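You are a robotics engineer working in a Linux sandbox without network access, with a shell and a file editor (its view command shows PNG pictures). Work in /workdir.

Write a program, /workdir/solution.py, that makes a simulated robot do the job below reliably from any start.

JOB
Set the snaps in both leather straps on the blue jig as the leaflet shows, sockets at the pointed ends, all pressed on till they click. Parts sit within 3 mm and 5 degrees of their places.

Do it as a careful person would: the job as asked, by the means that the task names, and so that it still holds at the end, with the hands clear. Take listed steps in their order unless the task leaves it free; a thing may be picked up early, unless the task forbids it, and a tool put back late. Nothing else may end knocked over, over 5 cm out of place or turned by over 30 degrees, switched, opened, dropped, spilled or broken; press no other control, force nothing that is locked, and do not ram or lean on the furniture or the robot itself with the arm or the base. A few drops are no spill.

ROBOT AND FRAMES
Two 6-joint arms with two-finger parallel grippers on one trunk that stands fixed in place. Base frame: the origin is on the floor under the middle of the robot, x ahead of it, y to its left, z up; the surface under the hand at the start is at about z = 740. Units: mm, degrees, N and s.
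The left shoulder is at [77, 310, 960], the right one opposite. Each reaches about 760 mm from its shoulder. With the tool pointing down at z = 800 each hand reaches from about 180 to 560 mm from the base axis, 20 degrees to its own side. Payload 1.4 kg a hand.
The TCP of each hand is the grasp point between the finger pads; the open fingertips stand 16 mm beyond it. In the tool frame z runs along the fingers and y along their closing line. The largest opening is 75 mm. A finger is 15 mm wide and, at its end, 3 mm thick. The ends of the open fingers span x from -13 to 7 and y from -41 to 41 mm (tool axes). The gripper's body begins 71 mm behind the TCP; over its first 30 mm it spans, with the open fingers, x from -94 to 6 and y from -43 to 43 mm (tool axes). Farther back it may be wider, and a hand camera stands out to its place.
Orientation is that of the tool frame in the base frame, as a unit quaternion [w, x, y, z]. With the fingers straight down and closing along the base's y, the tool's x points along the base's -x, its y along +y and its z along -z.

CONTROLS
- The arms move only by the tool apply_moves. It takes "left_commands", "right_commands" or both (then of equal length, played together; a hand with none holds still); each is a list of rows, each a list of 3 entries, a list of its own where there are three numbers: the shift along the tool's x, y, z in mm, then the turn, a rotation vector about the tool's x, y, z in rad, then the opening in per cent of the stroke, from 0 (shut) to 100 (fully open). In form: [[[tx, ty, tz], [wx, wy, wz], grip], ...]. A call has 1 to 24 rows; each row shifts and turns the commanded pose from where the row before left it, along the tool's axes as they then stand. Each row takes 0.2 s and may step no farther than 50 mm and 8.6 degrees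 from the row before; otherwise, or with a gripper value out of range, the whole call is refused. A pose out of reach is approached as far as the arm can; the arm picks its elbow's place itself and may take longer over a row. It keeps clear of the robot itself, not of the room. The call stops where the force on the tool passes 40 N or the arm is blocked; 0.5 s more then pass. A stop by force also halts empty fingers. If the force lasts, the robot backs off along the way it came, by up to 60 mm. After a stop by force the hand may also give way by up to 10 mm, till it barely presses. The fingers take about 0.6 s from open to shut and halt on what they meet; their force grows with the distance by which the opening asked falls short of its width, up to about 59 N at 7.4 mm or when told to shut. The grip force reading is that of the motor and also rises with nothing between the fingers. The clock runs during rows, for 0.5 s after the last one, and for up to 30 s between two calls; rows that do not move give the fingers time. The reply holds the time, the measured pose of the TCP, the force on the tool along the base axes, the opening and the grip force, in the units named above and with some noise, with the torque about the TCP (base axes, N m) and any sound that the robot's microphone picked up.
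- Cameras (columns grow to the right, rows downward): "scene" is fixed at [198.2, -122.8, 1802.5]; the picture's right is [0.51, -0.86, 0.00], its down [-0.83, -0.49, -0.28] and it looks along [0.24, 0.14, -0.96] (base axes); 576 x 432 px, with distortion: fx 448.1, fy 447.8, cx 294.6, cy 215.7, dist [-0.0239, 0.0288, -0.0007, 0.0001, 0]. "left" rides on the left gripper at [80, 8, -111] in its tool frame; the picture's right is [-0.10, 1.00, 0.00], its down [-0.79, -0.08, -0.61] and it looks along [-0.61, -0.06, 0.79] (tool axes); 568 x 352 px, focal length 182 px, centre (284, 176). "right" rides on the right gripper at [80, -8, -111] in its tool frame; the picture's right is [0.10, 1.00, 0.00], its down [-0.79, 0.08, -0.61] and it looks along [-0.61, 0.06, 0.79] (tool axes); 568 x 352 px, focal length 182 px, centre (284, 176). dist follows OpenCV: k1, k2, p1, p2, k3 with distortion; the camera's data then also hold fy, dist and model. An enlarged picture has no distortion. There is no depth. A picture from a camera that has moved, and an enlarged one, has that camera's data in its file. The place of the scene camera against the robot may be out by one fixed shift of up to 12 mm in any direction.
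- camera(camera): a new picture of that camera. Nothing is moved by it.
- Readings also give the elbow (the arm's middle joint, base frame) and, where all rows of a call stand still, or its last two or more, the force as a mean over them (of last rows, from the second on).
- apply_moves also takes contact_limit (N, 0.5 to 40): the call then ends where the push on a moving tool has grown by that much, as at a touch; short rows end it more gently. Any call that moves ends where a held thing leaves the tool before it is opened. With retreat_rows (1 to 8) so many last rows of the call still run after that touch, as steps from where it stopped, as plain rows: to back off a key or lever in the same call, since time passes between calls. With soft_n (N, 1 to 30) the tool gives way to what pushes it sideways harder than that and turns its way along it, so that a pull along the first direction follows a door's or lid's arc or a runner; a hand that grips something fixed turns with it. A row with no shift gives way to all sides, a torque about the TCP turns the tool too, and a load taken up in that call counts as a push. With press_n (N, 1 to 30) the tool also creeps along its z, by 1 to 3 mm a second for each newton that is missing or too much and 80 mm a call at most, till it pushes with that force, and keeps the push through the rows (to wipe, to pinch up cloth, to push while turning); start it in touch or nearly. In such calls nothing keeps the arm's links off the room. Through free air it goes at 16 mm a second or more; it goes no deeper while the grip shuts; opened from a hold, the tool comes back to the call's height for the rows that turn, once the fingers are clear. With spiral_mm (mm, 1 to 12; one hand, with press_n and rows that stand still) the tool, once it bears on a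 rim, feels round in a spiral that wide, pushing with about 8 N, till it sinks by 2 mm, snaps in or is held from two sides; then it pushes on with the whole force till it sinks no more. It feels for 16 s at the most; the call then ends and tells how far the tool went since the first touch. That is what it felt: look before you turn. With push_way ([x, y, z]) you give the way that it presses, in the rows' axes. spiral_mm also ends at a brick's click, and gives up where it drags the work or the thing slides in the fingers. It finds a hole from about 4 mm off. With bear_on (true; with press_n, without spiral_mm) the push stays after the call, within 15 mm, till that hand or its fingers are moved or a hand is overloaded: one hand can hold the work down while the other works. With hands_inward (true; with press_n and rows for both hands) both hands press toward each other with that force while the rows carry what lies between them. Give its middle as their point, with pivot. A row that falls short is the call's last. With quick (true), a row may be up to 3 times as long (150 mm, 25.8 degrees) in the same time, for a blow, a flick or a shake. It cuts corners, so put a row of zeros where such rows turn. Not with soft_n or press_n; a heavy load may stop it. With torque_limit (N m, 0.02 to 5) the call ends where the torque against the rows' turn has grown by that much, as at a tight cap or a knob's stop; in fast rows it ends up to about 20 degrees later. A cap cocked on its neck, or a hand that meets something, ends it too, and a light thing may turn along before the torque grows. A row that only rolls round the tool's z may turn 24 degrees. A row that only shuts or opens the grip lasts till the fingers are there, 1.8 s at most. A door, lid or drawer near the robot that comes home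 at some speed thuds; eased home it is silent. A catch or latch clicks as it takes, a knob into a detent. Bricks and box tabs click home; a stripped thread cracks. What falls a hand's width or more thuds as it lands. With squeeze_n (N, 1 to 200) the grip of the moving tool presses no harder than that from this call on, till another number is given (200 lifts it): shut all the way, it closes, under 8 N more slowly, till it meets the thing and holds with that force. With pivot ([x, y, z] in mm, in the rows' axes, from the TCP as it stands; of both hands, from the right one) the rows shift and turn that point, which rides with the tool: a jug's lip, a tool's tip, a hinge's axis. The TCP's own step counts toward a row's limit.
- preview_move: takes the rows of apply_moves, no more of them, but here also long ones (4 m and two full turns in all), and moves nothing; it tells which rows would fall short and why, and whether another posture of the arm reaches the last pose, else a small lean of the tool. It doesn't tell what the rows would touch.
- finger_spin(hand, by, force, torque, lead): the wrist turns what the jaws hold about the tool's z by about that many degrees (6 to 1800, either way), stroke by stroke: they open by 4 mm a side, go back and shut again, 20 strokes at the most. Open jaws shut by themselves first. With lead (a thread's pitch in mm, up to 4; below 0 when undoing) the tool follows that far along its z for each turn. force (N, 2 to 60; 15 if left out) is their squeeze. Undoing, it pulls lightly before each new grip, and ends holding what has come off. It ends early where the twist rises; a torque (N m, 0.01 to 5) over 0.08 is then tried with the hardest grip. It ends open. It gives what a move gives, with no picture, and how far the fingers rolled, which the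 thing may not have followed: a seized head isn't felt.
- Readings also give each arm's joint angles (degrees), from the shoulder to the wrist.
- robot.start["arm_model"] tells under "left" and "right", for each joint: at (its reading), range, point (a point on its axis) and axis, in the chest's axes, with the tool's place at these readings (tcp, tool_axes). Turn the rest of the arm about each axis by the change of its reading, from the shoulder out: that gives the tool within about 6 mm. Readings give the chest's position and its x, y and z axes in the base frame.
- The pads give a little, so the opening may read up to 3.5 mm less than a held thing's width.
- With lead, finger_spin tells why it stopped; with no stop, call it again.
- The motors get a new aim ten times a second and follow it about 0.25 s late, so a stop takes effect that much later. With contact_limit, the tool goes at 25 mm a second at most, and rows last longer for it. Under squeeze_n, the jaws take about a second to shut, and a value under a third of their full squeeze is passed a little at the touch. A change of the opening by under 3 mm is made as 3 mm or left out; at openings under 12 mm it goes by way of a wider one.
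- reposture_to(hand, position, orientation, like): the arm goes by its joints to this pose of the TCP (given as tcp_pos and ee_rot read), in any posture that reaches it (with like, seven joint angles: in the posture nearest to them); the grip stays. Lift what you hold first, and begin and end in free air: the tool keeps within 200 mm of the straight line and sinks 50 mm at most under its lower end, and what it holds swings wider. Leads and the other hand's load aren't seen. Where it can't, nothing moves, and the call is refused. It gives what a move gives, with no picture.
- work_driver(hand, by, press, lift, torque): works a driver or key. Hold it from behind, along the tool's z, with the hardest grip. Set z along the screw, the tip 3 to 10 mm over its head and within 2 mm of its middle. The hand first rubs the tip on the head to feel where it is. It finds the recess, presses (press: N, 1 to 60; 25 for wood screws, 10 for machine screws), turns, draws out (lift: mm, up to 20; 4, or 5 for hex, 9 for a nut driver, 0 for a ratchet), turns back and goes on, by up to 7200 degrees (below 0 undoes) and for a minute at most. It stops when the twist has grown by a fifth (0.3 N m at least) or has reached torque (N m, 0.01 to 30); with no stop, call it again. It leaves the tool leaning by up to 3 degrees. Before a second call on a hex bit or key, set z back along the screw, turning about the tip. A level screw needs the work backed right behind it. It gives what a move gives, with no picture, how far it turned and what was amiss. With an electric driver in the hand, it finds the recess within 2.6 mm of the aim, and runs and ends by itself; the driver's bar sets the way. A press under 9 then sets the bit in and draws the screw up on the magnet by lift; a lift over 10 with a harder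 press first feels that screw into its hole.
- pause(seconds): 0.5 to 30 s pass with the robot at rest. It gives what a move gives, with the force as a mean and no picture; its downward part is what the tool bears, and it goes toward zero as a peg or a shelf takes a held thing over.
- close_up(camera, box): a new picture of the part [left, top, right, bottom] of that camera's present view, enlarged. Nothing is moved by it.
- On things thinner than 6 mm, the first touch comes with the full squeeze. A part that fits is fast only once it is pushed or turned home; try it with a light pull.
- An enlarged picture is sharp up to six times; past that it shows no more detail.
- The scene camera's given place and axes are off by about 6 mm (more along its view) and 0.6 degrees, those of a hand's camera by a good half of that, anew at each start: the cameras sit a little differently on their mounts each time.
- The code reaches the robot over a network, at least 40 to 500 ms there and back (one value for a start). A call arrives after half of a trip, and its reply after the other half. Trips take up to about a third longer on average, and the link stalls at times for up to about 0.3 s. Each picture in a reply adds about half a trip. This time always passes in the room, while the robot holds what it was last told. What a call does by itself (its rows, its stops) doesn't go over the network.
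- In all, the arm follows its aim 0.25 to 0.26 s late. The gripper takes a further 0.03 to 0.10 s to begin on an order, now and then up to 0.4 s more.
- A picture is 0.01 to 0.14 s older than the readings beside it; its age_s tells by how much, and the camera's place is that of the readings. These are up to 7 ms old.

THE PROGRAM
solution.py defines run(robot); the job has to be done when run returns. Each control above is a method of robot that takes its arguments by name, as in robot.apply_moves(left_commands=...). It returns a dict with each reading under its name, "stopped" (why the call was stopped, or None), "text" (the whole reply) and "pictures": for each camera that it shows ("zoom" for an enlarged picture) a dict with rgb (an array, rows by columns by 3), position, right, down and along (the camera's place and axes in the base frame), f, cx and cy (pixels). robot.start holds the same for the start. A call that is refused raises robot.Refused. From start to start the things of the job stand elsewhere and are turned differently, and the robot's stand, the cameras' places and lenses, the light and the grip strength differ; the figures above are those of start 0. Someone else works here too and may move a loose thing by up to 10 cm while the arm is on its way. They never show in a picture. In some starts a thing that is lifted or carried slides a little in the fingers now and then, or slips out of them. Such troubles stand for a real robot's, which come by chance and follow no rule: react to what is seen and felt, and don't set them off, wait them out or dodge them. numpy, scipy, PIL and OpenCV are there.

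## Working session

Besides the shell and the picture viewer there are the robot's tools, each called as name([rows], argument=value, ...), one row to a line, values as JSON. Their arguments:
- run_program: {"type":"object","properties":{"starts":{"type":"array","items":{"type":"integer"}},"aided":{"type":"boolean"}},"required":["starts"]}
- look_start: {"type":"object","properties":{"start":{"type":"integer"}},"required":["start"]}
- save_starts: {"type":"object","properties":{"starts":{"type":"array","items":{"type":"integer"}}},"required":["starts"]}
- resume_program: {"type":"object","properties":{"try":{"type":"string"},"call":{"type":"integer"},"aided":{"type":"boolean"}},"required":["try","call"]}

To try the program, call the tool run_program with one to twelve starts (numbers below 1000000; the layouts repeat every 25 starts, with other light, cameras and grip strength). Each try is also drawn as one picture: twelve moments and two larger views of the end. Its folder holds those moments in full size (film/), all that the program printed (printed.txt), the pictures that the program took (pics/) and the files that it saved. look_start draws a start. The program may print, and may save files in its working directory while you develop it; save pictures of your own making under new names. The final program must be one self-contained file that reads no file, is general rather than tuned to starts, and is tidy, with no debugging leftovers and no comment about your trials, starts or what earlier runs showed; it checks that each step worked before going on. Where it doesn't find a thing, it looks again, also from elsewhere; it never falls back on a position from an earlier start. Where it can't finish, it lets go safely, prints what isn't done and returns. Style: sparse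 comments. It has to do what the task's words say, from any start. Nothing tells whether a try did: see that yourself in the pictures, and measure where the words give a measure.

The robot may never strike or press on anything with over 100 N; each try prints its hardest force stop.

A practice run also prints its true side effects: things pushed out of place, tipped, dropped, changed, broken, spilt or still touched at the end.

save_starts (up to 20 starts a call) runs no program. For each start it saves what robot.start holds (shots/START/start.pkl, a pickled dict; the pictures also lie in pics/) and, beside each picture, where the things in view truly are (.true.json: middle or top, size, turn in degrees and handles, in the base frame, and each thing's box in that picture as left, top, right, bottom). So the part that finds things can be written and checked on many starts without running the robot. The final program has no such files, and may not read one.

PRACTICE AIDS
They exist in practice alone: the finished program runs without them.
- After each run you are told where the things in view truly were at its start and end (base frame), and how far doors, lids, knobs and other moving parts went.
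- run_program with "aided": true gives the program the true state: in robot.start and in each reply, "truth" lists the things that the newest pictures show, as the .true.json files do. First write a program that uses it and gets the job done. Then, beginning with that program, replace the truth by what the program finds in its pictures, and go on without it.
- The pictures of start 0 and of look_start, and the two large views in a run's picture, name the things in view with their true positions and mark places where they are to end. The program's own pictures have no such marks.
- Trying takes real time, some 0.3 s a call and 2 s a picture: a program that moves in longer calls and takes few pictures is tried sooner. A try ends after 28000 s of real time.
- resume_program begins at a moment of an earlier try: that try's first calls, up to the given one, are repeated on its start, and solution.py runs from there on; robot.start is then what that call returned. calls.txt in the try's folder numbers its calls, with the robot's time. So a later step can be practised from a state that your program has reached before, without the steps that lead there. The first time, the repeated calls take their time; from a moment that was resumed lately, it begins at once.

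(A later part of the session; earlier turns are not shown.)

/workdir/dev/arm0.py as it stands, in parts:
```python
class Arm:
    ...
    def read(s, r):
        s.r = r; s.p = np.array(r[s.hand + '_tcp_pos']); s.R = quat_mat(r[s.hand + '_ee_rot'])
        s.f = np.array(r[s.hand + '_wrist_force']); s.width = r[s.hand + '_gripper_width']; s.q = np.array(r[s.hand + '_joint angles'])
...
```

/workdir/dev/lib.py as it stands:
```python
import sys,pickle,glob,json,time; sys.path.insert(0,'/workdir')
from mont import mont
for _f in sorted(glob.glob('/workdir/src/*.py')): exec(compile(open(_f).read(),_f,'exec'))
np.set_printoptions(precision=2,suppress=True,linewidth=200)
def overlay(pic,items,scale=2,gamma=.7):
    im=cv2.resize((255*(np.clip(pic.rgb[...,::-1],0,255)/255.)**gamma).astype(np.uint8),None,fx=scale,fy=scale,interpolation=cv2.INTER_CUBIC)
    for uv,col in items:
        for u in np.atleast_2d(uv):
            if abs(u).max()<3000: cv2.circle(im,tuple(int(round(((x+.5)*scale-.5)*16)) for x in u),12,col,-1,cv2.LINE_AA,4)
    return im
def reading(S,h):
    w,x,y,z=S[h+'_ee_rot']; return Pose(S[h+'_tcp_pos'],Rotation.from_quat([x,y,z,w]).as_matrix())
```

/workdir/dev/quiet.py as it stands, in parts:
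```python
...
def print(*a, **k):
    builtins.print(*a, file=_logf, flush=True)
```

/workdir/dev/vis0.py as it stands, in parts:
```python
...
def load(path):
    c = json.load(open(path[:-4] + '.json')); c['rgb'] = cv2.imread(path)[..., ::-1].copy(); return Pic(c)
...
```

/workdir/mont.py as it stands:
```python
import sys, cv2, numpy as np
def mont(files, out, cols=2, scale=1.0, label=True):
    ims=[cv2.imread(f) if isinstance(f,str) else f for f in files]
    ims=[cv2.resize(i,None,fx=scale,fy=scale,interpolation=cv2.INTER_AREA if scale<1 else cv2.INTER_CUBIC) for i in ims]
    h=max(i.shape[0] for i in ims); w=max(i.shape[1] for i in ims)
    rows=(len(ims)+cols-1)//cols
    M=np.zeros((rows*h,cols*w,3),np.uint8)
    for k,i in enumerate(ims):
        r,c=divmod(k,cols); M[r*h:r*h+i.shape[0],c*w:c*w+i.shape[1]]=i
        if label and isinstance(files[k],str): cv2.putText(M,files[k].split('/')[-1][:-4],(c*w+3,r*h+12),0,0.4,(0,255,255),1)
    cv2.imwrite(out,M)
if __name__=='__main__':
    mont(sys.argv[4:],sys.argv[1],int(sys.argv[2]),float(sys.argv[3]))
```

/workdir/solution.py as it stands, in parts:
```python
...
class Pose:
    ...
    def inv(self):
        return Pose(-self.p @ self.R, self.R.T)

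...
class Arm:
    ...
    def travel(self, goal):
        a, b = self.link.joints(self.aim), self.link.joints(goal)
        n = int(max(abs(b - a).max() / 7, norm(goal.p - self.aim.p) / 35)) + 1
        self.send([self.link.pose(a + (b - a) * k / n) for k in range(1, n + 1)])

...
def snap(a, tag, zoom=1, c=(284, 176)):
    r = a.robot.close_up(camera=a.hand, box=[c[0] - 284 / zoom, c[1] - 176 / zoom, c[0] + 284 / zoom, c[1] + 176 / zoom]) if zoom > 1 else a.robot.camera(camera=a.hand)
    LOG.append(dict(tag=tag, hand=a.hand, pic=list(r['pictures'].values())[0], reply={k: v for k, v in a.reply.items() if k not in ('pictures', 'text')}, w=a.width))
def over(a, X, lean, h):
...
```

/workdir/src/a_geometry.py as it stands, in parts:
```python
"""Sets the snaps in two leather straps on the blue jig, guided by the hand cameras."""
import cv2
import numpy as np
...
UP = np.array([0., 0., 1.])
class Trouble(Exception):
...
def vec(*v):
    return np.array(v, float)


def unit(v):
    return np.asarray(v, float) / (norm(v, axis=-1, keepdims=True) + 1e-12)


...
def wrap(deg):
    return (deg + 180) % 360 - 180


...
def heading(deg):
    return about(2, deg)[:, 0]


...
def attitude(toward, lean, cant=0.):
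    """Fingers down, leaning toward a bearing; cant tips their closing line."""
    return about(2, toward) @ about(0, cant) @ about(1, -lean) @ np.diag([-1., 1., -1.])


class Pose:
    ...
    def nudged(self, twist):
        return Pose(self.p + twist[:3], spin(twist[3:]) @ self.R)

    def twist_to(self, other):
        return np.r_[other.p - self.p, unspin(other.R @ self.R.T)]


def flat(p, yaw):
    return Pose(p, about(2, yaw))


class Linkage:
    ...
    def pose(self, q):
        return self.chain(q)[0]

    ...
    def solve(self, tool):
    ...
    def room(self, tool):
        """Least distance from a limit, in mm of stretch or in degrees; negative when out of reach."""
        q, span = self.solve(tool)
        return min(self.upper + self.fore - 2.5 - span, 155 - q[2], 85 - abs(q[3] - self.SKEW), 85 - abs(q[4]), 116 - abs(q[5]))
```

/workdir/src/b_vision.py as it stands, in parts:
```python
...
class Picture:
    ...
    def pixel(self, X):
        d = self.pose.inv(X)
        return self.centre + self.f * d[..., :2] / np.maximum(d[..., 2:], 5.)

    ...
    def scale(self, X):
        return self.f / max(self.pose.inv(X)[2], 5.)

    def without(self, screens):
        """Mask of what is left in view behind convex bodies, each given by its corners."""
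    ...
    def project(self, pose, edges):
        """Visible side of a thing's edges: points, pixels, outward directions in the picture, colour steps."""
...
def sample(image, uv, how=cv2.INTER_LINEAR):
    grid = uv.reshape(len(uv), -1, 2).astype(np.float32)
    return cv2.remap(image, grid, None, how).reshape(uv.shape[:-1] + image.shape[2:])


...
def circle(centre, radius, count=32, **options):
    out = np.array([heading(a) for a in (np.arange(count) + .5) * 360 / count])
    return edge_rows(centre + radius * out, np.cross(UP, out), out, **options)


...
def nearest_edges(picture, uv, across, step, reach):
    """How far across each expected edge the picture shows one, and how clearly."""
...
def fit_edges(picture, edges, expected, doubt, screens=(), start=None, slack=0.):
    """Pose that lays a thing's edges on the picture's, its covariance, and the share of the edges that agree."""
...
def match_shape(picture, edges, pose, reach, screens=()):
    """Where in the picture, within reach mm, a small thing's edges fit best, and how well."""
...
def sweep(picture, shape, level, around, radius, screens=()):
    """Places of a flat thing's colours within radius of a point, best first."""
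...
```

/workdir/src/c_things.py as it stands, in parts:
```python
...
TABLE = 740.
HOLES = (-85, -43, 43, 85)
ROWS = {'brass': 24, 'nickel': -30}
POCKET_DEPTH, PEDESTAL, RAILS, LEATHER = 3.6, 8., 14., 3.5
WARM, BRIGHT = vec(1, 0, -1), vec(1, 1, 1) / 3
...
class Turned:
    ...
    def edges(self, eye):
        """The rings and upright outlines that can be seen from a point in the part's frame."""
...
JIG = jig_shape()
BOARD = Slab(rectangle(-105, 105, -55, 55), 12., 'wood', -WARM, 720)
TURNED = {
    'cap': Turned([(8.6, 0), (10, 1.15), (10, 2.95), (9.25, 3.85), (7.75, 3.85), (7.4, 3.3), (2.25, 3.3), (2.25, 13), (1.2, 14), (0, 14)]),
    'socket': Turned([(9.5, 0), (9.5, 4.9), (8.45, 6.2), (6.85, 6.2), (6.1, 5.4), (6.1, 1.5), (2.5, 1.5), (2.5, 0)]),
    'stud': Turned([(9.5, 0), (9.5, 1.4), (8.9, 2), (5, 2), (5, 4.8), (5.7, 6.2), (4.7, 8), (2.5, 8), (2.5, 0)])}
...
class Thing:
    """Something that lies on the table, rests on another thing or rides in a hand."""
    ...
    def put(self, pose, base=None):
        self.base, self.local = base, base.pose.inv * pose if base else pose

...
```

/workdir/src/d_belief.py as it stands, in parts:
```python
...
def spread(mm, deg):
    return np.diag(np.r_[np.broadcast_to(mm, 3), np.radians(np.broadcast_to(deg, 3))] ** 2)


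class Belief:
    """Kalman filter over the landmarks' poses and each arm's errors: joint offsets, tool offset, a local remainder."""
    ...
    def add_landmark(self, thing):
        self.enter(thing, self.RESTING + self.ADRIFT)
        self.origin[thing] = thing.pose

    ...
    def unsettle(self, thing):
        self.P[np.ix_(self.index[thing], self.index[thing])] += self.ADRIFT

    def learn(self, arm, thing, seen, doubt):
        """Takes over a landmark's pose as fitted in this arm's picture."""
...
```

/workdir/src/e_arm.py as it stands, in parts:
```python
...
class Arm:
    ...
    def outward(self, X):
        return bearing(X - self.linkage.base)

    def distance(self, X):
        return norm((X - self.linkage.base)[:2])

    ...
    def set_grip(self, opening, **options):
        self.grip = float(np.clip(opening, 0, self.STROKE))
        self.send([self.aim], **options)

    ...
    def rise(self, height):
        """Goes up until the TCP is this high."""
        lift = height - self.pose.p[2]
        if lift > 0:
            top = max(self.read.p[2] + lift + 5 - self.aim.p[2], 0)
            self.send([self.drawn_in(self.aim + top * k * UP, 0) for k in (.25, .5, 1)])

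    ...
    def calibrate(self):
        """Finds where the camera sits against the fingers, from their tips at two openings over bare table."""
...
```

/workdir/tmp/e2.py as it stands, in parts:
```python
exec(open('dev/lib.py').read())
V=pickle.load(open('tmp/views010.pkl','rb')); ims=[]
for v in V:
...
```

View /workdir/tmp/a.png

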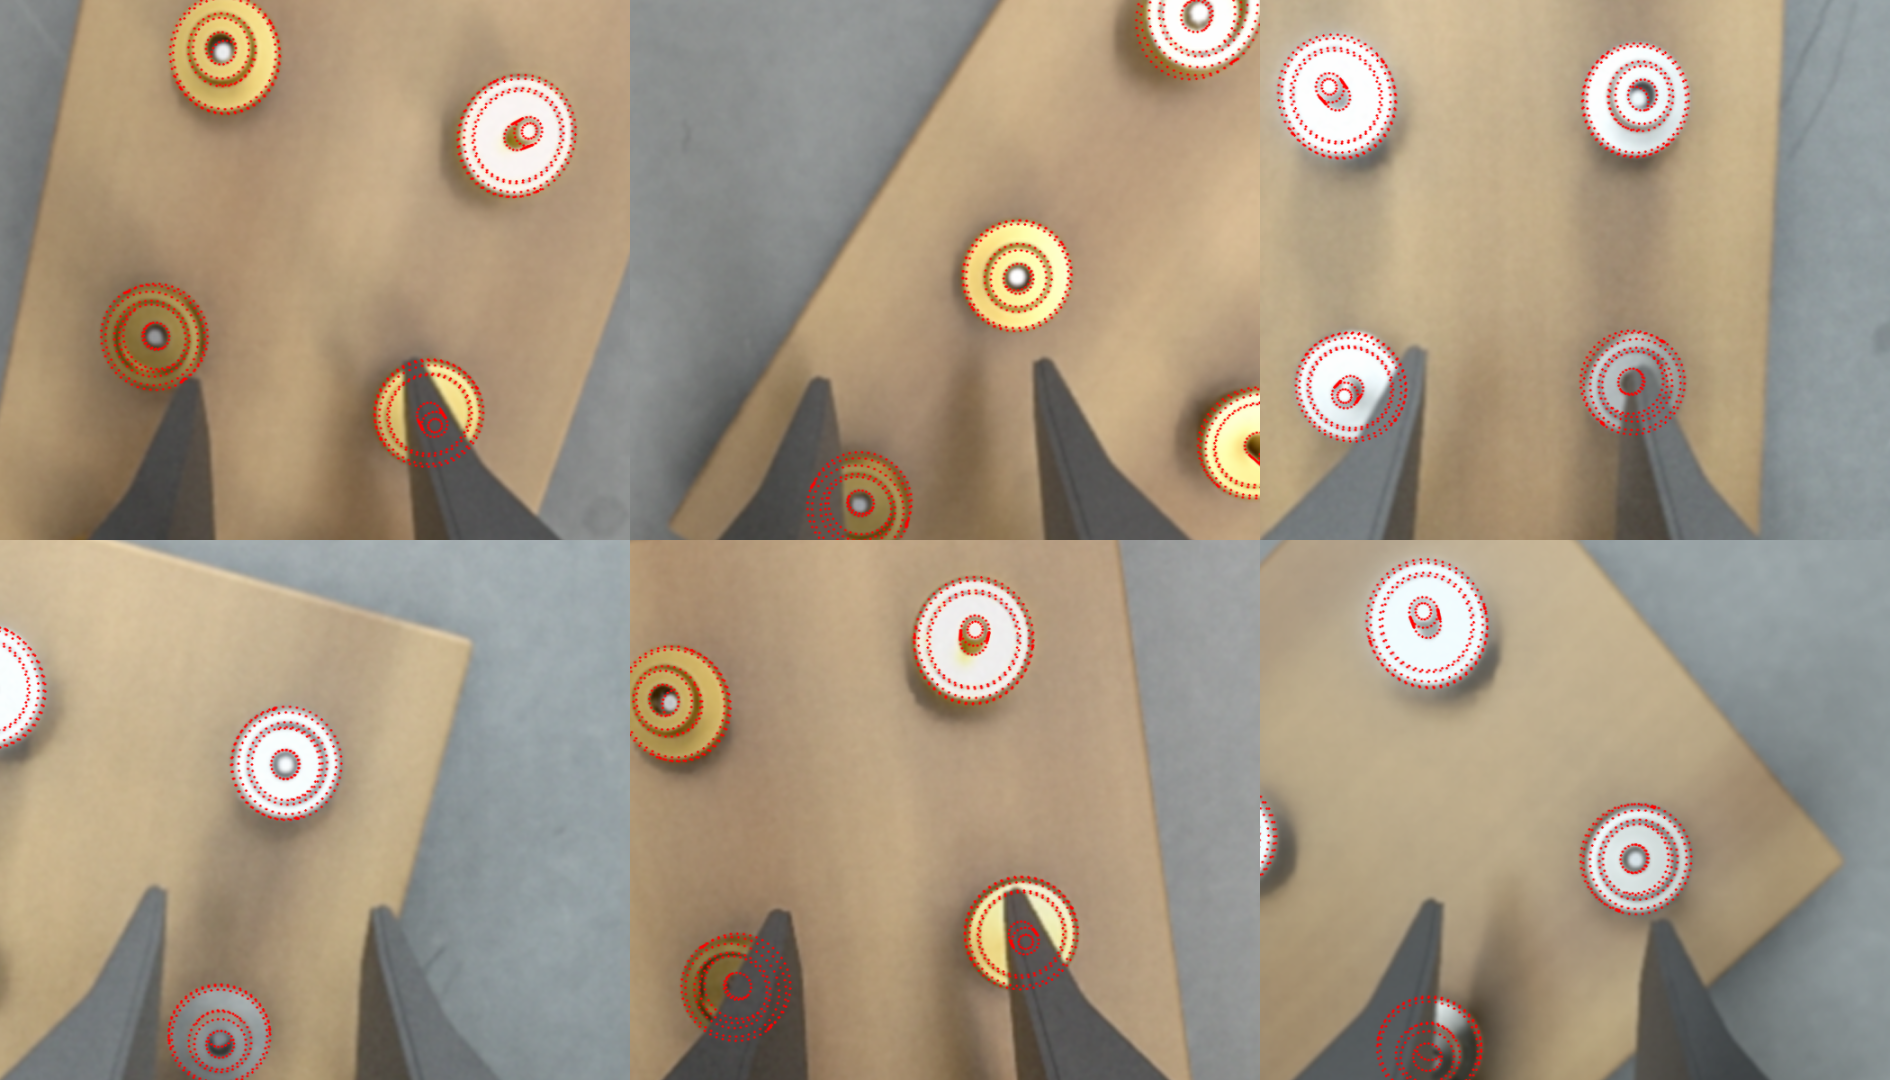

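```bash
cd /workdir; cat > tmp/e3.py <<'E'
exec(open('dev/lib.py').read())
V=pickle.load(open('tmp/views010.pkl','rb'))
obs=[]
for v in V:
    if v['tag'] not in('board','survey','rack','jig'): continue
    pic=v['pic']
    for n,B in v['marks']:
        if n!='board' or norm(B.p-pic.pose.p)>400: continue
        if B.R[0,1]<0: B=B*flat((0,0,0),180)
        B,_,q=fit_edges(pic,BOARD.edges,B,spread(2,.5))
        if not q or q<.9: continue
        E=BOARD.edges; E=E[E[:,12]*np.sum(E[:,6:9]*unit(B.inv(pic.pose.p)-E[:,:3]),1)>=E[:,13]]
        X,uv,ac,st=pic.project(B,E); gap,cl=nearest_edges(pic,uv,ac,st,3); k=(sample(pic.free,uv,0)>0)&(cl>.5)
        parts=[]
        for i,x in enumerate((-75,-25,25,75)):
            for y,kind in ((-26,'cap'),(26,('socket','stud')[i%2])):
                P=B*Pose((x,y,8)); u,s=match_shape(pic,TURNED[kind].edges(P.inv(pic.pose.p)),P,1.5)
                if u is not None and s>.3 and sample(pic.free,pic.pixel(P(TURNED[kind].corners)),0).mean()>.9 and pic.scale(P.p)>.9: parts.append((x,y,kind,u))
        if len(parts)>=3: obs.append((pic,B,E[k],(uv+gap[:,None]*ac)[k],ac[k],parts))
print(len(obs))
from scipy.sparse import lil_matrix
def one(o,g,t):
    pic,B,E,uv,ac,parts=o; B=B.nudged(t*[1,1,1,.01,.01,.01])
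    X=E[:,:3]*[g[0]/105,g[1]/55,g[2]/12]
    r=[np.sum((pic.pixel(B(X))-uv)*ac,1)*.3]
    for x,y,kind,u in parts: r.append(pic.pixel(B([x,g[3] if y<0 else g[4],g[5+list(TURNED).index(kind)]]))-u)
    return np.concatenate(r)
g=np.array([105,55,12,-26,26,8,8,8.]); T=[np.zeros(6) for o in obs]
for it in range(6):
    H=np.eye(8)*1e-3; b=np.zeros(8); keep=[]
    for o,t in zip(obs,T):
        r=one(o,g,t); J=np.array([(one(o,g+d[:8]*.01,t+d[8:]*.01)-r)/.01 for d in np.eye(14)]).T; w=1/(1+(r/.3)**2)
        A=J.T*w@J; c=-J.T@(w*r); Ai=np.linalg.inv(A[8:,8:]); H+=A[:8,:8]-A[:8,8:]@Ai@A[8:,:8]; b+=c[:8]-A[:8,8:]@Ai@c[8:]; keep.append((Ai,c[8:],A[8:,:8]))
    d=np.linalg.solve(H,b); g+=d
    for t,(Ai,c,C) in zip(T,keep): t+=Ai@(c-C@d)
    print(g,np.sqrt(np.diag(np.linalg.inv(H)))*.3)
# focal length from the jig
for s in (2,5,9,12):
  for h in ('left','right'):
    vs=[]
    for v in V:
        if v['s']==s and v['hand']==h and v['tag'] in('jig','rack','survey'):
            pic=v['pic']; B=[p for n,p in v['marks'] if n=='jig']
            if not B: continue
            B,_,q=fit_edges(pic,JIG.edges,B[0],spread(2,.5))
            if not q or q<.7: continue
            X,uv,ac,st=pic.project(B,JIG.edges); gap,cl=nearest_edges(pic,uv,ac,st,2); k=(sample(pic.free,uv,0)>0)&(cl>.5)
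            vs.append((pic,B,B.inv(X[k]),(uv+gap[:,None]*ac)[k],ac[k]))
    def res(x):
        return np.concatenate([np.sum(((p.pixel(B.nudged(x[1+6*i:7+6*i]*[1,1,1,.01,.01,.01])(X))-p.centre)*(1+x[0]/100)+p.centre-uv)*ac,1) for i,(p,B,X,uv,ac) in enumerate(vs)])
    r=least_squares(res,np.zeros(1+6*len(vs)),loss='soft_l1',f_scale=.2); print(s,h,len(vs),'f %',r.x[0].round(2),np.median(abs(r.fun)).round(2))
E
python3 tmp/e3.py
```

```text
27
[104.93  54.91  12.   -26.03  26.     9.6    9.49   8.87] [0.12 0.08 9.49 0.07 0.07 0.34 0.5  0.37]
[104.91  54.9   12.   -26.03  26.     9.65   9.53   8.97] [0.1  0.06 9.49 0.06 0.06 0.23 0.29 0.28]
[104.9   54.89  12.   -26.03  26.     9.66   9.57   9.01] [0.1  0.06 9.49 0.06 0.06 0.23 0.29 0.27]
[104.9   54.89  12.   -26.03  25.99   9.66   9.58   9.02] [0.1  0.06 9.49 0.06 0.06 0.23 0.29 0.27]
[104.9   54.89  12.   -26.03  25.99   9.66   9.6    9.03] [0.1  0.06 9.49 0.06 0.06 0.23 0.29 0.27]
[104.9   54.89  12.   -26.03  25.99   9.67   9.6    9.03] [0.1  0.06 9.49 0.06 0.06 0.23 0.29 0.27]
2 left 7 f % 0.05 0.11
2 right 7 f % -2.8 0.15
5 left 6 f % -0.02 0.13
5 right 7 f % 1.78 0.29
9 left 7 f % 0.03 0.19
9 right 7 f % -0.82 0.14
12 left 3 f % 0.93 0.15
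12 right 6 f % 3.78 0.11
```

```bash
cd /workdir; sed -i 's/^POCKET_DEPTH, PEDESTAL, RAILS, LEATHER = 3.6, 8., 14., 3.5/POCKET_DEPTH, PEDESTAL, RAILS, LEATHER = 3.6, 10., 14., 3.5/; s/rectangle(-105, 105, -55, 55), 12., /rectangle(-105, 105, -55, 55), 10., /' src/c_things.py
cat > src/f_scene.py <<'E'


# ---------------------------------------------------------------- what is where

class Scene:
    def __init__(self, robot):
        self.belief = Belief()
        self.arms = [Arm(robot, hand, self.belief) for hand in ('left', 'right')]
        self.jig, self.boards, self.parts, self.straps = None, [], {}, {}

    @property
    def landmarks(self):
        return [thing for thing in (self.jig, *self.boards) if thing]

    @property
    def loose(self):
        return [thing for thing in (*self.parts.values(), *self.straps.values()) if thing.local]

    def screens(self, thing, pose=None):
        """Bodies that may hide some of a thing's edges."""
        pose = pose or thing.pose
        return [(pose * other.local)(other.shape.corners) if other.base is thing else other.corners
                for other in self.loose if other is not thing]

    def register(self, arm, picture, thing, seek):
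        """Fits a landmark in the picture; with seek also where it is far from its expected place."""
        doubt, edges = self.belief.doubt(arm, thing), thing.shape.edges
        pose, after, share = fit_edges(picture, edges, thing.pose, doubt, self.screens(thing))
        if seek and (share or 0) < .7:
            for guess in islice(sweep(picture, thing.shape, thing.pose.p[2], thing.pose.p, 130), 2):
                if abs(wrap(guess.yaw - thing.pose.yaw)) > 90:
                    guess = guess * flat((0, 0, 0), 180)
                screens = self.screens(thing, guess)
                found, _, fits = fit_edges(picture, edges, thing.pose, doubt + Belief.ADRIFT, screens, guess, 8)
                if (fits or 0) > max((share or 0) + .1, .55):
                    way = thing.pose.twist_to(found)
                    if way @ np.linalg.solve(doubt, way) > 60:
                        self.belief.unsettle(thing)
                    pose, after, share = fit_edges(picture, edges, thing.pose, self.belief.doubt(arm, thing), screens, found, 2)
                    break
        if (share or 0) < (.45 if seek else .7):
            return False
        self.belief.learn(arm, thing, pose, after)
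        picture.pose = arm.pose * arm.mount
        return True

    def look(self, arm, needed=None):
        """A wide picture, by which the arm finds its true pose against the landmarks in view."""
        self.belief.age(arm)
        picture = arm.picture()
        near = sorted(self.landmarks, key=lambda thing: (thing is not needed, norm(thing.pose.p - arm.pose.p)))
        for thing in near:
            if thing is near[0] or norm((thing.pose.p - arm.pose.p)[:2]) < 220:
                if not self.register(arm, picture, thing, thing is near[0]) and thing is needed:
                    return None
        return picture

    def discover(self, arm, picture, shape):
        """Landmarks of this shape that the picture shows and that are not yet known."""
        for guess in islice(sweep(picture, shape, TABLE + shape.height, vec(480, 0, 0), 520), 3):
            if all(norm(guess.p - known.pose.p) > 105 for known in self.landmarks):
                thing = Thing('jig' if shape is JIG else 'board', shape)
                thing.put(guess)
                doubt = self.belief.doubt(arm, thing) + Belief.RESTING + Belief.ADRIFT
                pose, after, share = fit_edges(picture, shape.edges, guess, doubt, slack=8)
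                if (share or 0) > .7:
                    self.belief.add_landmark(thing)
                    self.belief.learn(arm, thing, pose, after)
                    picture.pose = arm.pose * arm.mount
                    yield thing

    def match(self, picture, part, pose, reach):
        others = [other.corners for other in self.loose if other is not part and other.pose.p[2] > pose.p[2] + 1]
        return match_shape(picture, part.shape.edges(pose.inv(picture.pose.p)), pose, reach, others)

    def spot(self, arm, part, reach=4.):
        """Where a resting part's foot is, from an enlarged picture; None if it is not near its expected place."""
        pose = part.pose
        picture = arm.picture(np.clip(norm(pose.p - (arm.pose * arm.mount).p) / 36, 1.5, 6), pose.p + 4 * UP)
        uv, score = self.match(picture, part, pose, reach)
        if score < .2:
            return None
        ray = picture.ray(uv)
        return picture.pose.p + ray * (pose.p[2] - picture.pose.p[2]) / ray[2]

    def spot_held(self, arm, reach=4.):
        """Brings the held part's place in the fingers up to date; gives how far it was off, or None."""
        part, pose = arm.load, arm.load.pose
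        picture = arm.picture(4., pose.p)
        uv, score = self.match(picture, part, pose, reach)
        if score < .2:
            return None
        ray = picture.ray(uv)
        foot = picture.pose.p + ray * (pose.p[2] - picture.pose.p[2]) / ray[2]
        part.put(Pose(foot, pose.R), arm)
        return norm(foot - pose.p)

    def stock(self, arm, board):
        """Which way round a board lies, how yellow its parts are, and the parts' places on it."""
        picture = arm.picture(2., board.pose.p + PEDESTAL * UP)
        layouts = []
        for way in (1, -1):
            places = [(kind, Pose((way * x, way * y, PEDESTAL))) for x, top in zip((-75, -25, 25, 75), ('socket', 'stud') * 2)
                      for kind, y in (('cap', -26), (top, 26))]
            score = sum(match_shape(picture, TURNED[kind].edges((board.pose * place).inv(picture.pose.p)), board.pose * place, 1.5)[1]
                        for kind, place in places)
            layouts.append((score, places))
        places = max(layouts, key=lambda layout: layout[0])[1]
        on_parts = picture.free > picture.without([(board.pose * place)(TURNED[kind].corners) for kind, place in places])
        level = np.log(picture.rgb[on_parts] + 8)
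        return np.median(level[:, 1] - level[:, 2]), places, [s for s, _ in layouts]
E
sed -i 's/^import cv2$/from itertools import islice\n\nimport cv2/' src/a_geometry.py
cat > src/g_job.py <<'E'


# ---------------------------------------------------------------- the job

CARRY = TABLE + 62
# For each kind of part: its width where it is gripped, and the height of the fingertips over its foot.
GRIPS = {'cap': (4.5, 6.5), 'socket': (19., 2.3), 'stud': (11.4, 4.)}


class Job:
    def __init__(self, robot):
        self.scene = Scene(robot)
        self.arms, self.active = self.scene.arms, None

    def park(self, arm):
        arm.rise(CARRY + 30)
        arm.travel(Pose((250, 380 * arm.side, 880), attitude(20 * arm.side, 0)))

    def take_up(self, arm):
        """Lets this arm work, with the other one out of its way."""
        if self.active not in (None, arm):
            self.park(self.active)
        self.active = arm

    def overlook(self, arm, X, back=60., height=130.):
        """Brings the hand to where its camera sees a point clear of the fingers."""
        self.take_up(arm)
        arm.rise(CARRY)
        toward = arm.outward(X)
        lean = np.clip((arm.distance(X) - 440) / 6, 10, 35)
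        arm.travel(Pose(X - heading(toward) * back + height * UP, attitude(toward, lean)))

    def survey(self):
        scene = self.scene
        for arm in self.arms:
            self.park(arm)
        for arm in self.arms:
            for x, y in ((250, 340), (230, 260), (260, 200)):
                arm.travel(Pose((x, y * arm.side, 845), attitude(10 * arm.side, 0)))
                if arm.calibrate():
                    break
            else:
                raise Trouble(f'the {arm.hand} fingertips are not seen')
        for x, y, toward, lean in ((330, 230, -12, 28), (330, 350, 15, 25), (380, 90, -25, 22)):
            for arm in self.arms:
                self.take_up(arm)
                arm.grip = 20
                arm.travel(Pose((x, y * arm.side, 990), attitude(toward * arm.side, lean)))
                picture = scene.look(arm)
                scene.jig = scene.jig or next(scene.discover(arm, picture, JIG), None)
                for board in scene.discover(arm, picture, BOARD):
                    scene.boards.append(board)
            if scene.jig and len(scene.boards) >= 2:
                break
        else:
            raise Trouble('the jig and the two boards with the parts are not all found')
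        stocks = []
        for board in sorted(scene.boards, key=lambda board: board.pose.p[1]):
            arm = min(self.arms, key=lambda arm: arm.distance(board.pose.p))
            self.overlook(arm, board.pose.p, 10, 110)
            scene.look(arm, board)
            stocks.append((*scene.stock(arm, board), board))
        for metal, (yellow, places, scores, board) in zip(('nickel', 'brass'), sorted(stocks, key=lambda stock: stock[0])):
            print(metal, yellow, scores)
            for number, (kind, place) in enumerate(places):
                part = scene.parts[metal, kind, number] = Thing(f'{metal} {kind}', TURNED[kind])
                part.kind = kind
                part.put(board.pose * place, board)

    def grip_pose(self, arm, kind, foot, lean):
        R = attitude(arm.outward(foot), lean)
        return Pose(foot + GRIPS[kind][1] * UP - R @ [np.clip(lean / 4, -2.5, 3), 0, 16], R)

    def lean_for(self, arm, kind, feet):
        for lean in range(10, 37, 2):
            if all(arm.room(self.grip_pose(arm, kind, foot + 12 * UP, lean)) > 6 for foot in feet):
                return lean
        return None

    def pick(self, arm, part, lean):
        scene, width = self.scene, GRIPS[part.kind][0]
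        self.take_up(arm)
        arm.rise(CARRY)
        arm.grip = width + 14
        goal = lambda: self.grip_pose(arm, part.kind, part.pose.p, lean)
        arm.travel(goal() + 40 * UP)
        for height, within in ((14, 2.), (3, .6)):
            scene.look(arm, part.base)
            foot = scene.spot(arm, part)
            if foot is None:
                raise Trouble(f'the {part.name} is not where it was')
            part.put(Pose(foot), part.base)
            arm.settle(goal() + height * UP, within, sink=1.5)
        arm.settle(goal(), .8)
        scene.look(arm, part.base)
        arm.set_grip(0, squeeze_n=30)
        print('gripped', part.name, arm.opening, arm.pose.p - goal().p)
        part.put(part.pose, arm)
        arm.load = part
        arm.rise(arm.pose.p[2] + 25)
        print('in hand', scene.spot_held(arm), arm.opening)

    def place_pose(self, arm, foot, lean):
        R = attitude(arm.outward(foot), lean)
        return Pose(foot - R @ arm.load.local.p, R)

    def place(self, arm, seat, lean, above):
        scene, part = self.scene, arm.load
        goal = lambda: self.place_pose(arm, scene.jig.pose(seat), lean)
        arm.rise(CARRY)
        arm.travel(goal() + 45 * UP)
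        for height, within in ((above + 12, 1.5), (above + 2, .5), (above + 1.5, .5)):
            scene.look(arm, scene.jig)
            if height > above + 5:
                print('in hand', scene.spot_held(arm), arm.opening)
            ok = arm.settle(goal() + height * UP, within, sink=1.)
        print('over', ok, arm.pose.p - goal().p)
        scene.spot_held(arm)
        drop = arm.pose.p[2] - goal().p[2]
        for step in (drop / 2, drop / 2, 3):
            arm.send([arm.aim + -step * UP])
            print(' down', arm.pose.p - goal().p, arm.force)
        scene.look(arm, scene.jig)
        print(' true', arm.pose.p - goal().p)
        scene.spot_held(arm)

    def release(self, arm, seat):
        scene, part = self.scene, arm.load
        arm.set_grip(arm.opening + 9)
        arm.load = None
        part.put(scene.jig.pose * Pose(seat), scene.jig)
        arm.rise(arm.pose.p[2] + 25)
        scene.look(arm, scene.jig)
        foot = scene.spot(arm, part)
        print('seated', None if foot is None else scene.jig.pose.inv(foot) - seat)
E
cat > dev/hooks.py <<'E'


# dev hooks
import builtins, os, pickle, time
np.set_printoptions(precision=2, suppress=True, linewidth=200)
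_logf = open('log.txt', 'w'); os.makedirs('dbg', exist_ok=True)
DBG = dict(n=0, call=0, clock=0, views=[], moves=[], shots=[])
def print(*a, **k):
    builtins.print(f"[{DBG['call']}]", *a, file=_logf, flush=True)
class Spy:
    def __init__(s, r): s.r = r; s.start = r.start; s.Refused = r.Refused
    def __getattr__(s, name):
        def f(**k):
            r = getattr(s.r, name)(**k); DBG['call'] += 1; DBG['clock'] = r.get('clock', DBG['clock'])
            if r.get('truth'): DBG['truth'] = r['truth']
            odd = [l for l in r['text'].split('\n') if l and not l.startswith(('left_', 'right_', 'chest', 'clock', 'stops so far')) and 'joints allow' not in l]
            if odd and not r.get('pictures'): print('  >>', name, odd)
            return r
        return f
def _overlay(pic, uv, name, crop=None):
    k = 2 if crop else 1.5
    im = cv2.resize((255 * (np.clip(pic.rgb[..., ::-1], 0, 255) / 255.) ** .7).astype(np.uint8), None, fx=k, fy=k, interpolation=cv2.INTER_CUBIC)
    for u in uv:
        if abs(u).max() < 3000: cv2.circle(im, tuple(int(round(((x + .5) * k - .5) * 16)) for x in u), 10, (0, 0, 255) if crop else (0, 255, 0), -1, cv2.LINE_AA, 4)
    if crop and len(uv):
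        c = np.clip((uv.mean(0) * k).astype(int), 190, np.array(im.shape[1::-1]) - 190); im = im[c[1] - 190:c[1] + 190, c[0] - 190:c[0] + 190].copy()
    cv2.putText(im, name, (3, 12), 0, .45, (0, 255, 255), 1)
    cv2.imwrite(f"dbg/{DBG['call']:04d}_{DBG['n'] % 100:02d}_{name.split()[0]}.jpg", im); DBG['n'] += 1
_match = Scene.match
def match(self, picture, part, pose, reach, *a, **k):
    uv, score = _match(self, picture, part, pose, reach, *a, **k)
    pts = picture.project(pose, part.shape.edges(pose.inv(picture.pose.p)))[1]
    d = (uv - picture.pixel(pose.p)) if uv is not None else np.zeros(2)
    _overlay(picture, pts + d, f"{part.kind} {DBG['call']} {score:.2f} {d / picture.scale(pose.p)}", True)
    DBG['shots'].append(dict(call=DBG['call'], name=part.name, held=isinstance(part.base, Arm), pose=(pose.p, pose.R), cam=(picture.pose.p, picture.pose.R), f=picture.f, c=picture.centre, uv=uv, score=score))
    return uv, score
Scene.match = match
_register = Scene.register
def register(self, arm, picture, thing, seek):
    before = arm.pose.inv * thing.pose
    ok = _register(self, arm, picture, thing, seek)
    after = arm.pose.inv * thing.pose
    d = (thing.pose * before.inv).twist_to(thing.pose * after.inv)
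    if seek or ok: print('   reg', arm.hand[0], thing.name, ok, np.r_[d[:3], np.degrees(d[3:])])
    if ok: DBG['views'].append(dict(call=DBG['call'], hand=arm.hand, thing=self.landmarks.index(thing), read=(arm.read.p, arm.read.R), aim=(arm.aim.p, arm.aim.R), rel=(after.p, after.R), pose=(thing.pose.p, thing.pose.R), mount=(arm.mount.p, arm.mount.R), w=arm.opening, seek=seek))
    if seek and not ok: _overlay(picture, picture.project(thing.pose, thing.shape.edges)[1], f"FAIL{thing.name} {DBG['call']}")
    return ok
Scene.register = register
_send = Arm.send
def send(self, aims, **o):
    ok = _send(self, aims, **o)
    DBG['moves'].append(dict(call=DBG['call'], hand=self.hand, read=(self.read.p, self.read.R), aim=(self.aim.p, self.aim.R), f=self.force, w=self.opening, ok=ok))
    return ok
Arm.send = send
_settle = Arm.settle
def settle(self, goal, *a, **k):
    c = DBG['call']; ok = _settle(self, goal, *a, **k)
    print('   settle', ok, DBG['call'] - c, self.pose.p - goal.p)
    return ok
Arm.settle = settle
def dump(extra=None):
    pickle.dump(dict(DBG, extra=extra), open('log.pkl', 'wb'))
E
cat > dev/t.py <<'E'
def run(robot):
    job = Job(Spy(robot)); scene = job.scene
    try:
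        job.survey()
        print([(t.name, t.pose.p, round(t.pose.yaw, 1)) for t in scene.landmarks])
        for metal, arm in zip(ROWS, job.arms):
            caps = [p for (m, k, n), p in scene.parts.items() if m == metal and k == 'cap']
            for part, x in zip(caps, HOLES):
                seat = vec(x, ROWS[metal], -POCKET_DEPTH)
                lean = job.lean_for(arm, 'cap', [part.pose.p, scene.jig.pose(seat)])
                print('====', part.name, x, lean, DBG['clock'])
                if lean is None: continue
                job.pick(arm, part, lean); job.place(arm, seat, lean, POCKET_DEPTH); job.release(arm, seat)
        job.park(job.active)
    finally:
        dump(robot.start['arm_model'])
E
cat > mk.sh <<'E'
#!/bin/sh
cd /workdir; cat src/*.py dev/hooks.py ${1:-dev/t.py} > solution.py; python3 -m py_compile solution.py && python3 -m pyflakes solution.py 2>/dev/null | head
E
chmod +x mk.sh; ./mk.sh
```

```text
(no output)
```

run_program(starts=[2,9])

```text
start 2: the program crashed; ended at 217 s after 286 calls; force stops 0; side effects: none; picture: runs/011_start2/film.png
truly, at the start (base frame, mm): snap jig middle [419.0, 74.0, 751.0], turned -172.0 degrees; brass snap cap middle [523.0, 391.0, 767.0], turned -120.0 degrees; brass snap cap middle [498.0, 348.0, 767.0], turned -120.0 degrees; brass snap cap middle [473.0, 304.0, 767.0], turned -120.0 degrees; brass snap cap middle [449.0, 261.0, 767.0], turned -120.0 degrees; brown leather strap middle [605.0, 11.0, 756.0], turned -90.0 degrees; nickel snap cap middle [385.0, -195.0, 767.0], turned -61.0 degrees; nickel snap cap middle [409.0, -239.0, 767.0], turned -61.0 degrees; nickel snap cap middle [433.0, -283.0, 767.0], turned -61.0 degrees; nickel snap cap middle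 [457.0, -327.0, 767.0], turned -61.0 degrees; black leather strap middle [669.0, 11.0, 756.0], turned -90.0 degrees; brass snap socket middle [519.0, 279.0, 763.0], turned -120.0 degrees; brass snap socket middle [568.0, 365.0, 763.0], turned -120.0 degrees; brass snap stud middle [494.0, 235.0, 764.0], turned -120.0 degrees; brass snap stud middle [543.0, 322.0, 764.0], turned -120.0 degrees; nickel snap socket middle [479.0, -258.0, 763.0], turned -61.0 degrees
truly, at the end (base frame, mm): snap jig middle [419.0, 74.0, 751.0], turned -172.0 degrees; brass snap cap middle [507.0, 62.0, 759.0], turned -156.0 degrees; brass snap cap middle [466.0, 57.0, 759.0], turned -157.0 degrees; brass snap cap middle [381.0, 44.0, 759.0], turned -158.0 degrees; brass snap cap middle [339.0, 39.0, 759.0], turned -157.0 degrees; brown leather strap middle [605.0, 11.0, 756.0], turned -90.0 degrees; nickel snap cap middle [499.0, 116.0, 759.0], turned -36.0 degrees; nickel snap cap middle [409.0, -239.0, 767.0], turned -61.0 degrees; nickel snap cap middle [433.0, -283.0, 767.0], turned -61.0 degrees; nickel snap cap middle [457.0, -327.0, 767.0], turned -61.0 degrees; black leather strap middle [669.0, 11.0, 756.0], turned -90.0 degrees; brass snap socket middle [519.0, 279.0, 763.0], turned -120.0 degrees; brass snap socket middle [568.0, 365.0, 763.0], turned -120.0 degrees; brass snap stud middle [494.0, 235.0, 764.0], turned -120.0 degrees; brass snap stud middle [543.0, 322.0, 764.0], turned -120.0 degrees; nickel snap socket middle [479.0, -258.0, 763.0], turned -61.0 degrees
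Traceback (most recent call last):
  File "solution.py", line 990, in run
    job.pick(arm, part, lean); job.place(arm, seat, lean, POCKET_DEPTH); job.release(arm, seat)
    ~~~~~~~~^^^^^^^^^^^^^^^^^
  File "solution.py", line 871, in pick
    raise Trouble(f'the {part.name} is not where it was')
<run_path>.Trouble: the nickel cap is not where it was

start 9: the program crashed; ended at 179 s after 214 calls; force stops 0; side effects: none; picture: runs/011_start9/film.png
truly, at the start (base frame, mm): snap jig middle [511.0, 50.0, 751.0], turned -90.0 degrees; brass snap cap middle [549.0, 429.0, 767.0], turned -115.0 degrees; brass snap cap middle [528.0, 383.0, 767.0], turned -115.0 degrees; brass snap cap middle [507.0, 338.0, 767.0], turned -115.0 degrees; brass snap cap middle [487.0, 292.0, 767.0], turned -115.0 degrees; brown leather strap middle [625.0, 78.0, 756.0], turned -95.0 degrees; nickel snap cap middle [516.0, -205.0, 767.0], turned -70.0 degrees; nickel snap cap middle [534.0, -252.0, 767.0], turned -70.0 degrees; nickel snap cap middle [551.0, -299.0, 767.0], turned -70.0 degrees; nickel snap cap middle [568.0, -345.0, 767.0], turned -70.0 degrees; black leather strap middle [689.0, 73.0, 756.0], turned -95.0 degrees; brass snap socket middle [555.0, 316.0, 763.0], turned -115.0 degrees; brass snap socket middle [596.0, 407.0, 763.0], turned -115.0 degrees; brass snap stud middle [534.0, 271.0, 764.0], turned -115.0 degrees; brass snap stud middle [575.0, 362.0, 764.0], turned -115.0 degrees; nickel snap socket middle [600.0, -280.0, 763.0], turned -70.0 degrees
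truly, at the end (base frame, mm): snap jig middle [511.0, 50.0, 751.0], turned -90.0 degrees; brass snap cap middle [535.0, 135.0, 759.0], turned -148.0 degrees; brass snap cap middle [535.0, 93.0, 759.0], turned -149.0 degrees; brass snap cap middle [536.0, 7.0, 759.0], turned -151.0 degrees; brass snap cap middle [537.0, -35.0, 761.0], turned -152.0 degrees; brown leather strap middle [625.0, 78.0, 756.0], turned -95.0 degrees; nickel snap cap middle [516.0, -205.0, 767.0], turned -70.0 degrees; nickel snap cap middle [534.0, -252.0, 767.0], turned -70.0 degrees; nickel snap cap middle [551.0, -299.0, 767.0], turned -70.0 degrees; nickel snap cap middle [568.0, -345.0, 767.0], turned -70.0 degrees; black leather strap middle [689.0, 73.0, 756.0], turned -95.0 degrees; brass snap socket middle [555.0, 316.0, 763.0], turned -115.0 degrees; brass snap socket middle [596.0, 407.0, 763.0], turned -115.0 degrees; brass snap stud middle [534.0, 271.0, 764.0], turned -115.0 degrees; brass snap stud middle [575.0, 362.0, 764.0], turned -115.0 degrees; nickel snap socket middle [600.0, -280.0, 763.0], turned -70.0 degrees
Traceback (most recent call last):
  File "solution.py", line 990, in run
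    job.pick(arm, part, lean); job.place(arm, seat, lean, POCKET_DEPTH); job.release(arm, seat)
    ~~~~~~~~^^^^^^^^^^^^^^^^^
  File "solution.py", line 871, in pick
    raise Trouble(f'the {part.name} is not where it was')
<run_path>.Trouble: the nickel cap is not where it was
```

```bash
cd /workdir; wc -l solution.py; head -100 runs/011_start9/log.txt | cut -c1-200; echo ...; tail -42 runs/011_start9/log.txt | cut -c1-200; cd runs/011_start9/dbg; python3 /workdir/mont.py /workdir/tmp/a.png 5 .9 $(ls | tail -20)
```

```text
993 solution.py
[17]    reg r board True [-18.36 -12.3   -4.64   0.04   2.12  -5.87]
[19]    reg r board True [-1.99 -4.99  2.05  0.96 -1.08  0.33]
[23]    reg l board True [ 5.01  2.32 -5.65 -0.26 -0.48  0.19]
[24] nickel 0.10970783 [np.float32(1.7528379), np.float32(2.2197275)]
[24] brass 0.76921463 [np.float32(1.9415177), np.float32(2.7335398)]
[24] [('jig', array([515.2 ,  43.48, 755.81]), np.float64(-90.8)), ('board', array([550.96, 348.04, 750.06]), np.float64(64.6)), ('board', array([ 568.47, -275.1 ,  749.94]), np.float64(109.7))]
[24] ==== brass cap -85 10 26.9
[26]    reg l board True [ 2.89 -1.94 -1.31 -0.    0.1   0.12]
[29]    settle True 2 [-0.39  0.31  1.11]
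[30]    reg l board True [ 1.6  -2.11 -0.02 -0.14  0.01 -0.21]
[38]    settle False 7 [ 0.39  0.19 -0.15]
[41]    settle True 3 [-0.7   0.05  0.4 ]
[42]    reg l board True [ 0.19  0.73 -0.68 -0.01  0.14  0.03]
[43] gripped brass cap 3.1 [1.07 0.71 1.89]
[45] in hand 2.232967740826684 3.1
[47]    reg l jig True [-3.05 -5.09 -0.13  0.62  0.03 -0.2 ]
[48] in hand 0.18039309706812157 3.1
[51]    settle True 3 [1.19 0.62 0.57]
[52]    reg l jig True [-0.35 -0.42  0.48  0.08 -0.05  0.07]
[52]    reg l board True [-1.76 -1.77 -0.68 -0.15 -0.03 -0.03]
[59]    settle False 7 [0.47 0.37 0.4 ]
[60]    reg l jig True [-0.18  0.18  0.21  0.09  0.01  0.  ]
[61]    settle True 1 [ 0.09 -0.24  0.91]
[61] over True [ 0.09 -0.24  6.01]
[63]  down [ 0.58 -0.22  4.36] [ 1.7 -1.7  0.1]
[64]  down [ 0.31 -0.64  1.98] [-0.1 -0.7  1.6]
[65]  down [ 0.8  -0.95  0.58] [-0.1 -0.4  1.1]
[66]    reg l jig True [ 0.61  0.98  0.13  0.06 -0.04  0.12]
[66]  true [1.41 0.03 0.71]
[70]    reg l jig True [-1.11 -0.76 -0.8   0.16  0.07 -0.04]
[70]    reg l board True [-0.09 -0.12 -0.27 -0.07  0.04  0.  ]
[71] seated [ 0.07  0.23 -0.  ]
[71] ==== brass cap -43 12 61.1
[74]    reg l board True [ 0.37  3.2  -0.89 -0.36 -0.24  0.26]
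[79]    settle True 4 [-0.16 -0.22  0.19]
[80]    reg l board True [ 0.82  1.09  0.16 -0.03 -0.11 -0.  ]
[85]    settle True 4 [ 0.03 -0.39 -1.57]
[88]    settle True 3 [-0.07 -0.38  0.46]
[89]    reg l board True [-0.24 -0.    0.26  0.09  0.   -0.06]
[90] gripped brass cap 3.4 [ 0.28 -0.52 -1.2 ]
[92] in hand 1.0007351119124683 3.4
[95]    reg l jig True [-1.13 -3.7  -0.82  0.46 -0.05 -0.26]
[96] in hand 0.12730315708321654 3.4
[99]    settle True 3 [-0.46 -0.59  0.69]
[100]    reg l jig True [-0.06 -0.35 -0.17  0.14 -0.05  0.1 ]
[107]    settle False 7 [-0.44  0.71 -1.15]
[108]    reg l jig True [-0.32 -0.17 -0.35  0.06 -0.01  0.02]
[115]    settle False 7 [-0.75  0.46 -1.9 ]
[115] over False [-0.75  0.46  3.2 ]
[117]  down [-0.84  0.51  3.1 ] [ 1.9 -1.   0.7]
[118]  down [-1.05  0.3   2.99] [ 1.7 -1.4 -0.1]
[119]  down [-1.13 -0.29  1.02] [ 3.7 -2.2  1.2]
[120]    reg l jig True [ 0.27  0.67 -0.09  0.01  0.03 -0.  ]
[120]  true [-0.87  0.38  0.94]
[124]    reg l jig True [-0.39 -0.36 -0.17  0.14  0.05  0.05]
[125] seated [-0.08 -0.24  0.  ]
[125] ==== brass cap 43 20 103.0
[128]    reg l board True [-0.13  2.04 -1.17 -0.17 -0.09  0.07]
[131]    settle True 2 [-1.64  0.06  1.26]
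[132]    reg l board True [ 0.01  1.33  0.6  -0.   -0.17  0.13]
[138]    settle True 5 [-0.21 -0.33 -1.27]
[139]    settle True 1 [ 0.19 -0.36  0.55]
[140]    reg l board True [ 0.27 -0.14  0.12  0.03 -0.05 -0.03]
[141] gripped brass cap 3.4 [ 0.18 -0.39  0.25]
[143] in hand 0.4951917610051629 3.4
[145]    reg l jig True [ 0.8   1.76 -3.31  0.74  0.09  0.02]
[146] in hand 0.05673107847785851 3.4
[149]    settle True 3 [ 0.34 -0.79 -0.22]
[150]    reg l jig True [ 0.43  0.54  1.43  0.2  -0.05  0.21]
[152]    settle True 2 [ 0.22  0.09 -0.95]
[153]    reg l jig True [-0.19  0.25 -0.11  0.11 -0.01  0.12]
[153]    settle True 0 [ 0.02  0.34 -0.56]
[153] over True [0.02 0.34 4.54]
[155]  down [-0.76  1.57  1.51] [-1.7  1.5  0.8]
[156]  down [-0.76  1.08  1.31] [0.  0.4 3. ]
[157]  down [-0.98  0.67  1.21] [-0.3  0.1  3.5]
[158]    reg l jig True [-0.38  0.13  0.55 -0.01  0.03 -0.04]
[158]  true [-1.36  0.8   1.76]
[162]    reg l jig True [-0.65  0.69 -0.91  0.19  0.06  0.15]
[163] seated [-0.3   0.69  0.  ]
[163] ==== brass cap 85 26 132.7
[166]    reg l board True [-0.72  0.94 -0.71  0.01 -0.07 -0.02]
[169]    settle True 2 [-1.66 -0.21  0.84]
[170]    reg l board True [ 0.23 -0.45  0.6  -0.   -0.09 -0.05]
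[175]    settle True 4 [ 0.22  0.47 -0.22]
[177]    settle True 2 [ 0.22  0.56 -0.74]
[178]    reg l board True [ 0.27  0.31  0.48  0.04 -0.08 -0.11]
[179] gripped brass cap 3.1 [ 0.49  0.34 -0.27]
[181] in hand 0.4967699684259856 3.1
[183]    reg l jig True [ 0.71 -0.4  -1.81  0.67  0.15 -0.31]
[184] in hand 0.07401458904198956 3.1
[187]    settle True 3 [ 0.93  0.72 -0.06]
[188]    reg l jig True [-0.03 -0.76 -0.25  0.15 -0.11 -0.03]
[191]    settle True 3 [ 0.19  0.14 -0.87]
[192]    reg l jig True [-1.8   1.37  0.04  0.28  0.02  0.05]
[199]    settle False 7 [ 2.31 -1.83  0.58]
[199] over False [ 2.31 -1.83  5.68]
[201]  down [ 2.58 -2.02  5.36] [ 1.3 -2.2  2.8]
[202]  down [ 2.69 -2.12  5.27] [ 1.  -0.9  1.6]
[203]  down [ 3.77 -2.9   5.52] [ 3.6 -2.2  2.8]
...
[143] in hand 0.4951917610051629 3.4
[145]    reg l jig True [ 0.8   1.76 -3.31  0.74  0.09  0.02]
[146] in hand 0.05673107847785851 3.4
[149]    settle True 3 [ 0.34 -0.79 -0.22]
[150]    reg l jig True [ 0.43  0.54  1.43  0.2  -0.05  0.21]
[152]    settle True 2 [ 0.22  0.09 -0.95]
[153]    reg l jig True [-0.19  0.25 -0.11  0.11 -0.01  0.12]
[153]    settle True 0 [ 0.02  0.34 -0.56]
[153] over True [0.02 0.34 4.54]
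[155]  down [-0.76  1.57  1.51] [-1.7  1.5  0.8]
[156]  down [-0.76  1.08  1.31] [0.  0.4 3. ]
[157]  down [-0.98  0.67  1.21] [-0.3  0.1  3.5]
[158]    reg l jig True [-0.38  0.13  0.55 -0.01  0.03 -0.04]
[158]  true [-1.36  0.8   1.76]
[162]    reg l jig True [-0.65  0.69 -0.91  0.19  0.06  0.15]
[163] seated [-0.3   0.69  0.  ]
[163] ==== brass cap 85 26 132.7
[166]    reg l board True [-0.72  0.94 -0.71  0.01 -0.07 -0.02]
[169]    settle True 2 [-1.66 -0.21  0.84]
[170]    reg l board True [ 0.23 -0.45  0.6  -0.   -0.09 -0.05]
[175]    settle True 4 [ 0.22  0.47 -0.22]
[177]    settle True 2 [ 0.22  0.56 -0.74]
[178]    reg l board True [ 0.27  0.31  0.48  0.04 -0.08 -0.11]
[179] gripped brass cap 3.1 [ 0.49  0.34 -0.27]
[181] in hand 0.4967699684259856 3.1
[183]    reg l jig True [ 0.71 -0.4  -1.81  0.67  0.15 -0.31]
[184] in hand 0.07401458904198956 3.1
[187]    settle True 3 [ 0.93  0.72 -0.06]
[188]    reg l jig True [-0.03 -0.76 -0.25  0.15 -0.11 -0.03]
[191]    settle True 3 [ 0.19  0.14 -0.87]
[192]    reg l jig True [-1.8   1.37  0.04  0.28  0.02  0.05]
[199]    settle False 7 [ 2.31 -1.83  0.58]
[199] over False [ 2.31 -1.83  5.68]
[201]  down [ 2.58 -2.02  5.36] [ 1.3 -2.2  2.8]
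[202]  down [ 2.69 -2.12  5.27] [ 1.  -0.9  1.6]
[203]  down [ 3.77 -2.9   5.52] [ 3.6 -2.2  2.8]
[204]    reg l jig True [ 0.77 -0.21 -0.59  0.04  0.06  0.09]
[204]  true [ 4.54 -3.11  4.93]
[208]    reg l jig True [ 0.48 -0.75 -0.33  0.02 -0.03 -0.19]
[209] seated [ 1.93  3.74 -0.  ]
[209] ==== nickel cap -85 28 170.2
[213]    reg r board True [-1.82 -4.89 -1.81  0.55 -1.12  0.06]
```

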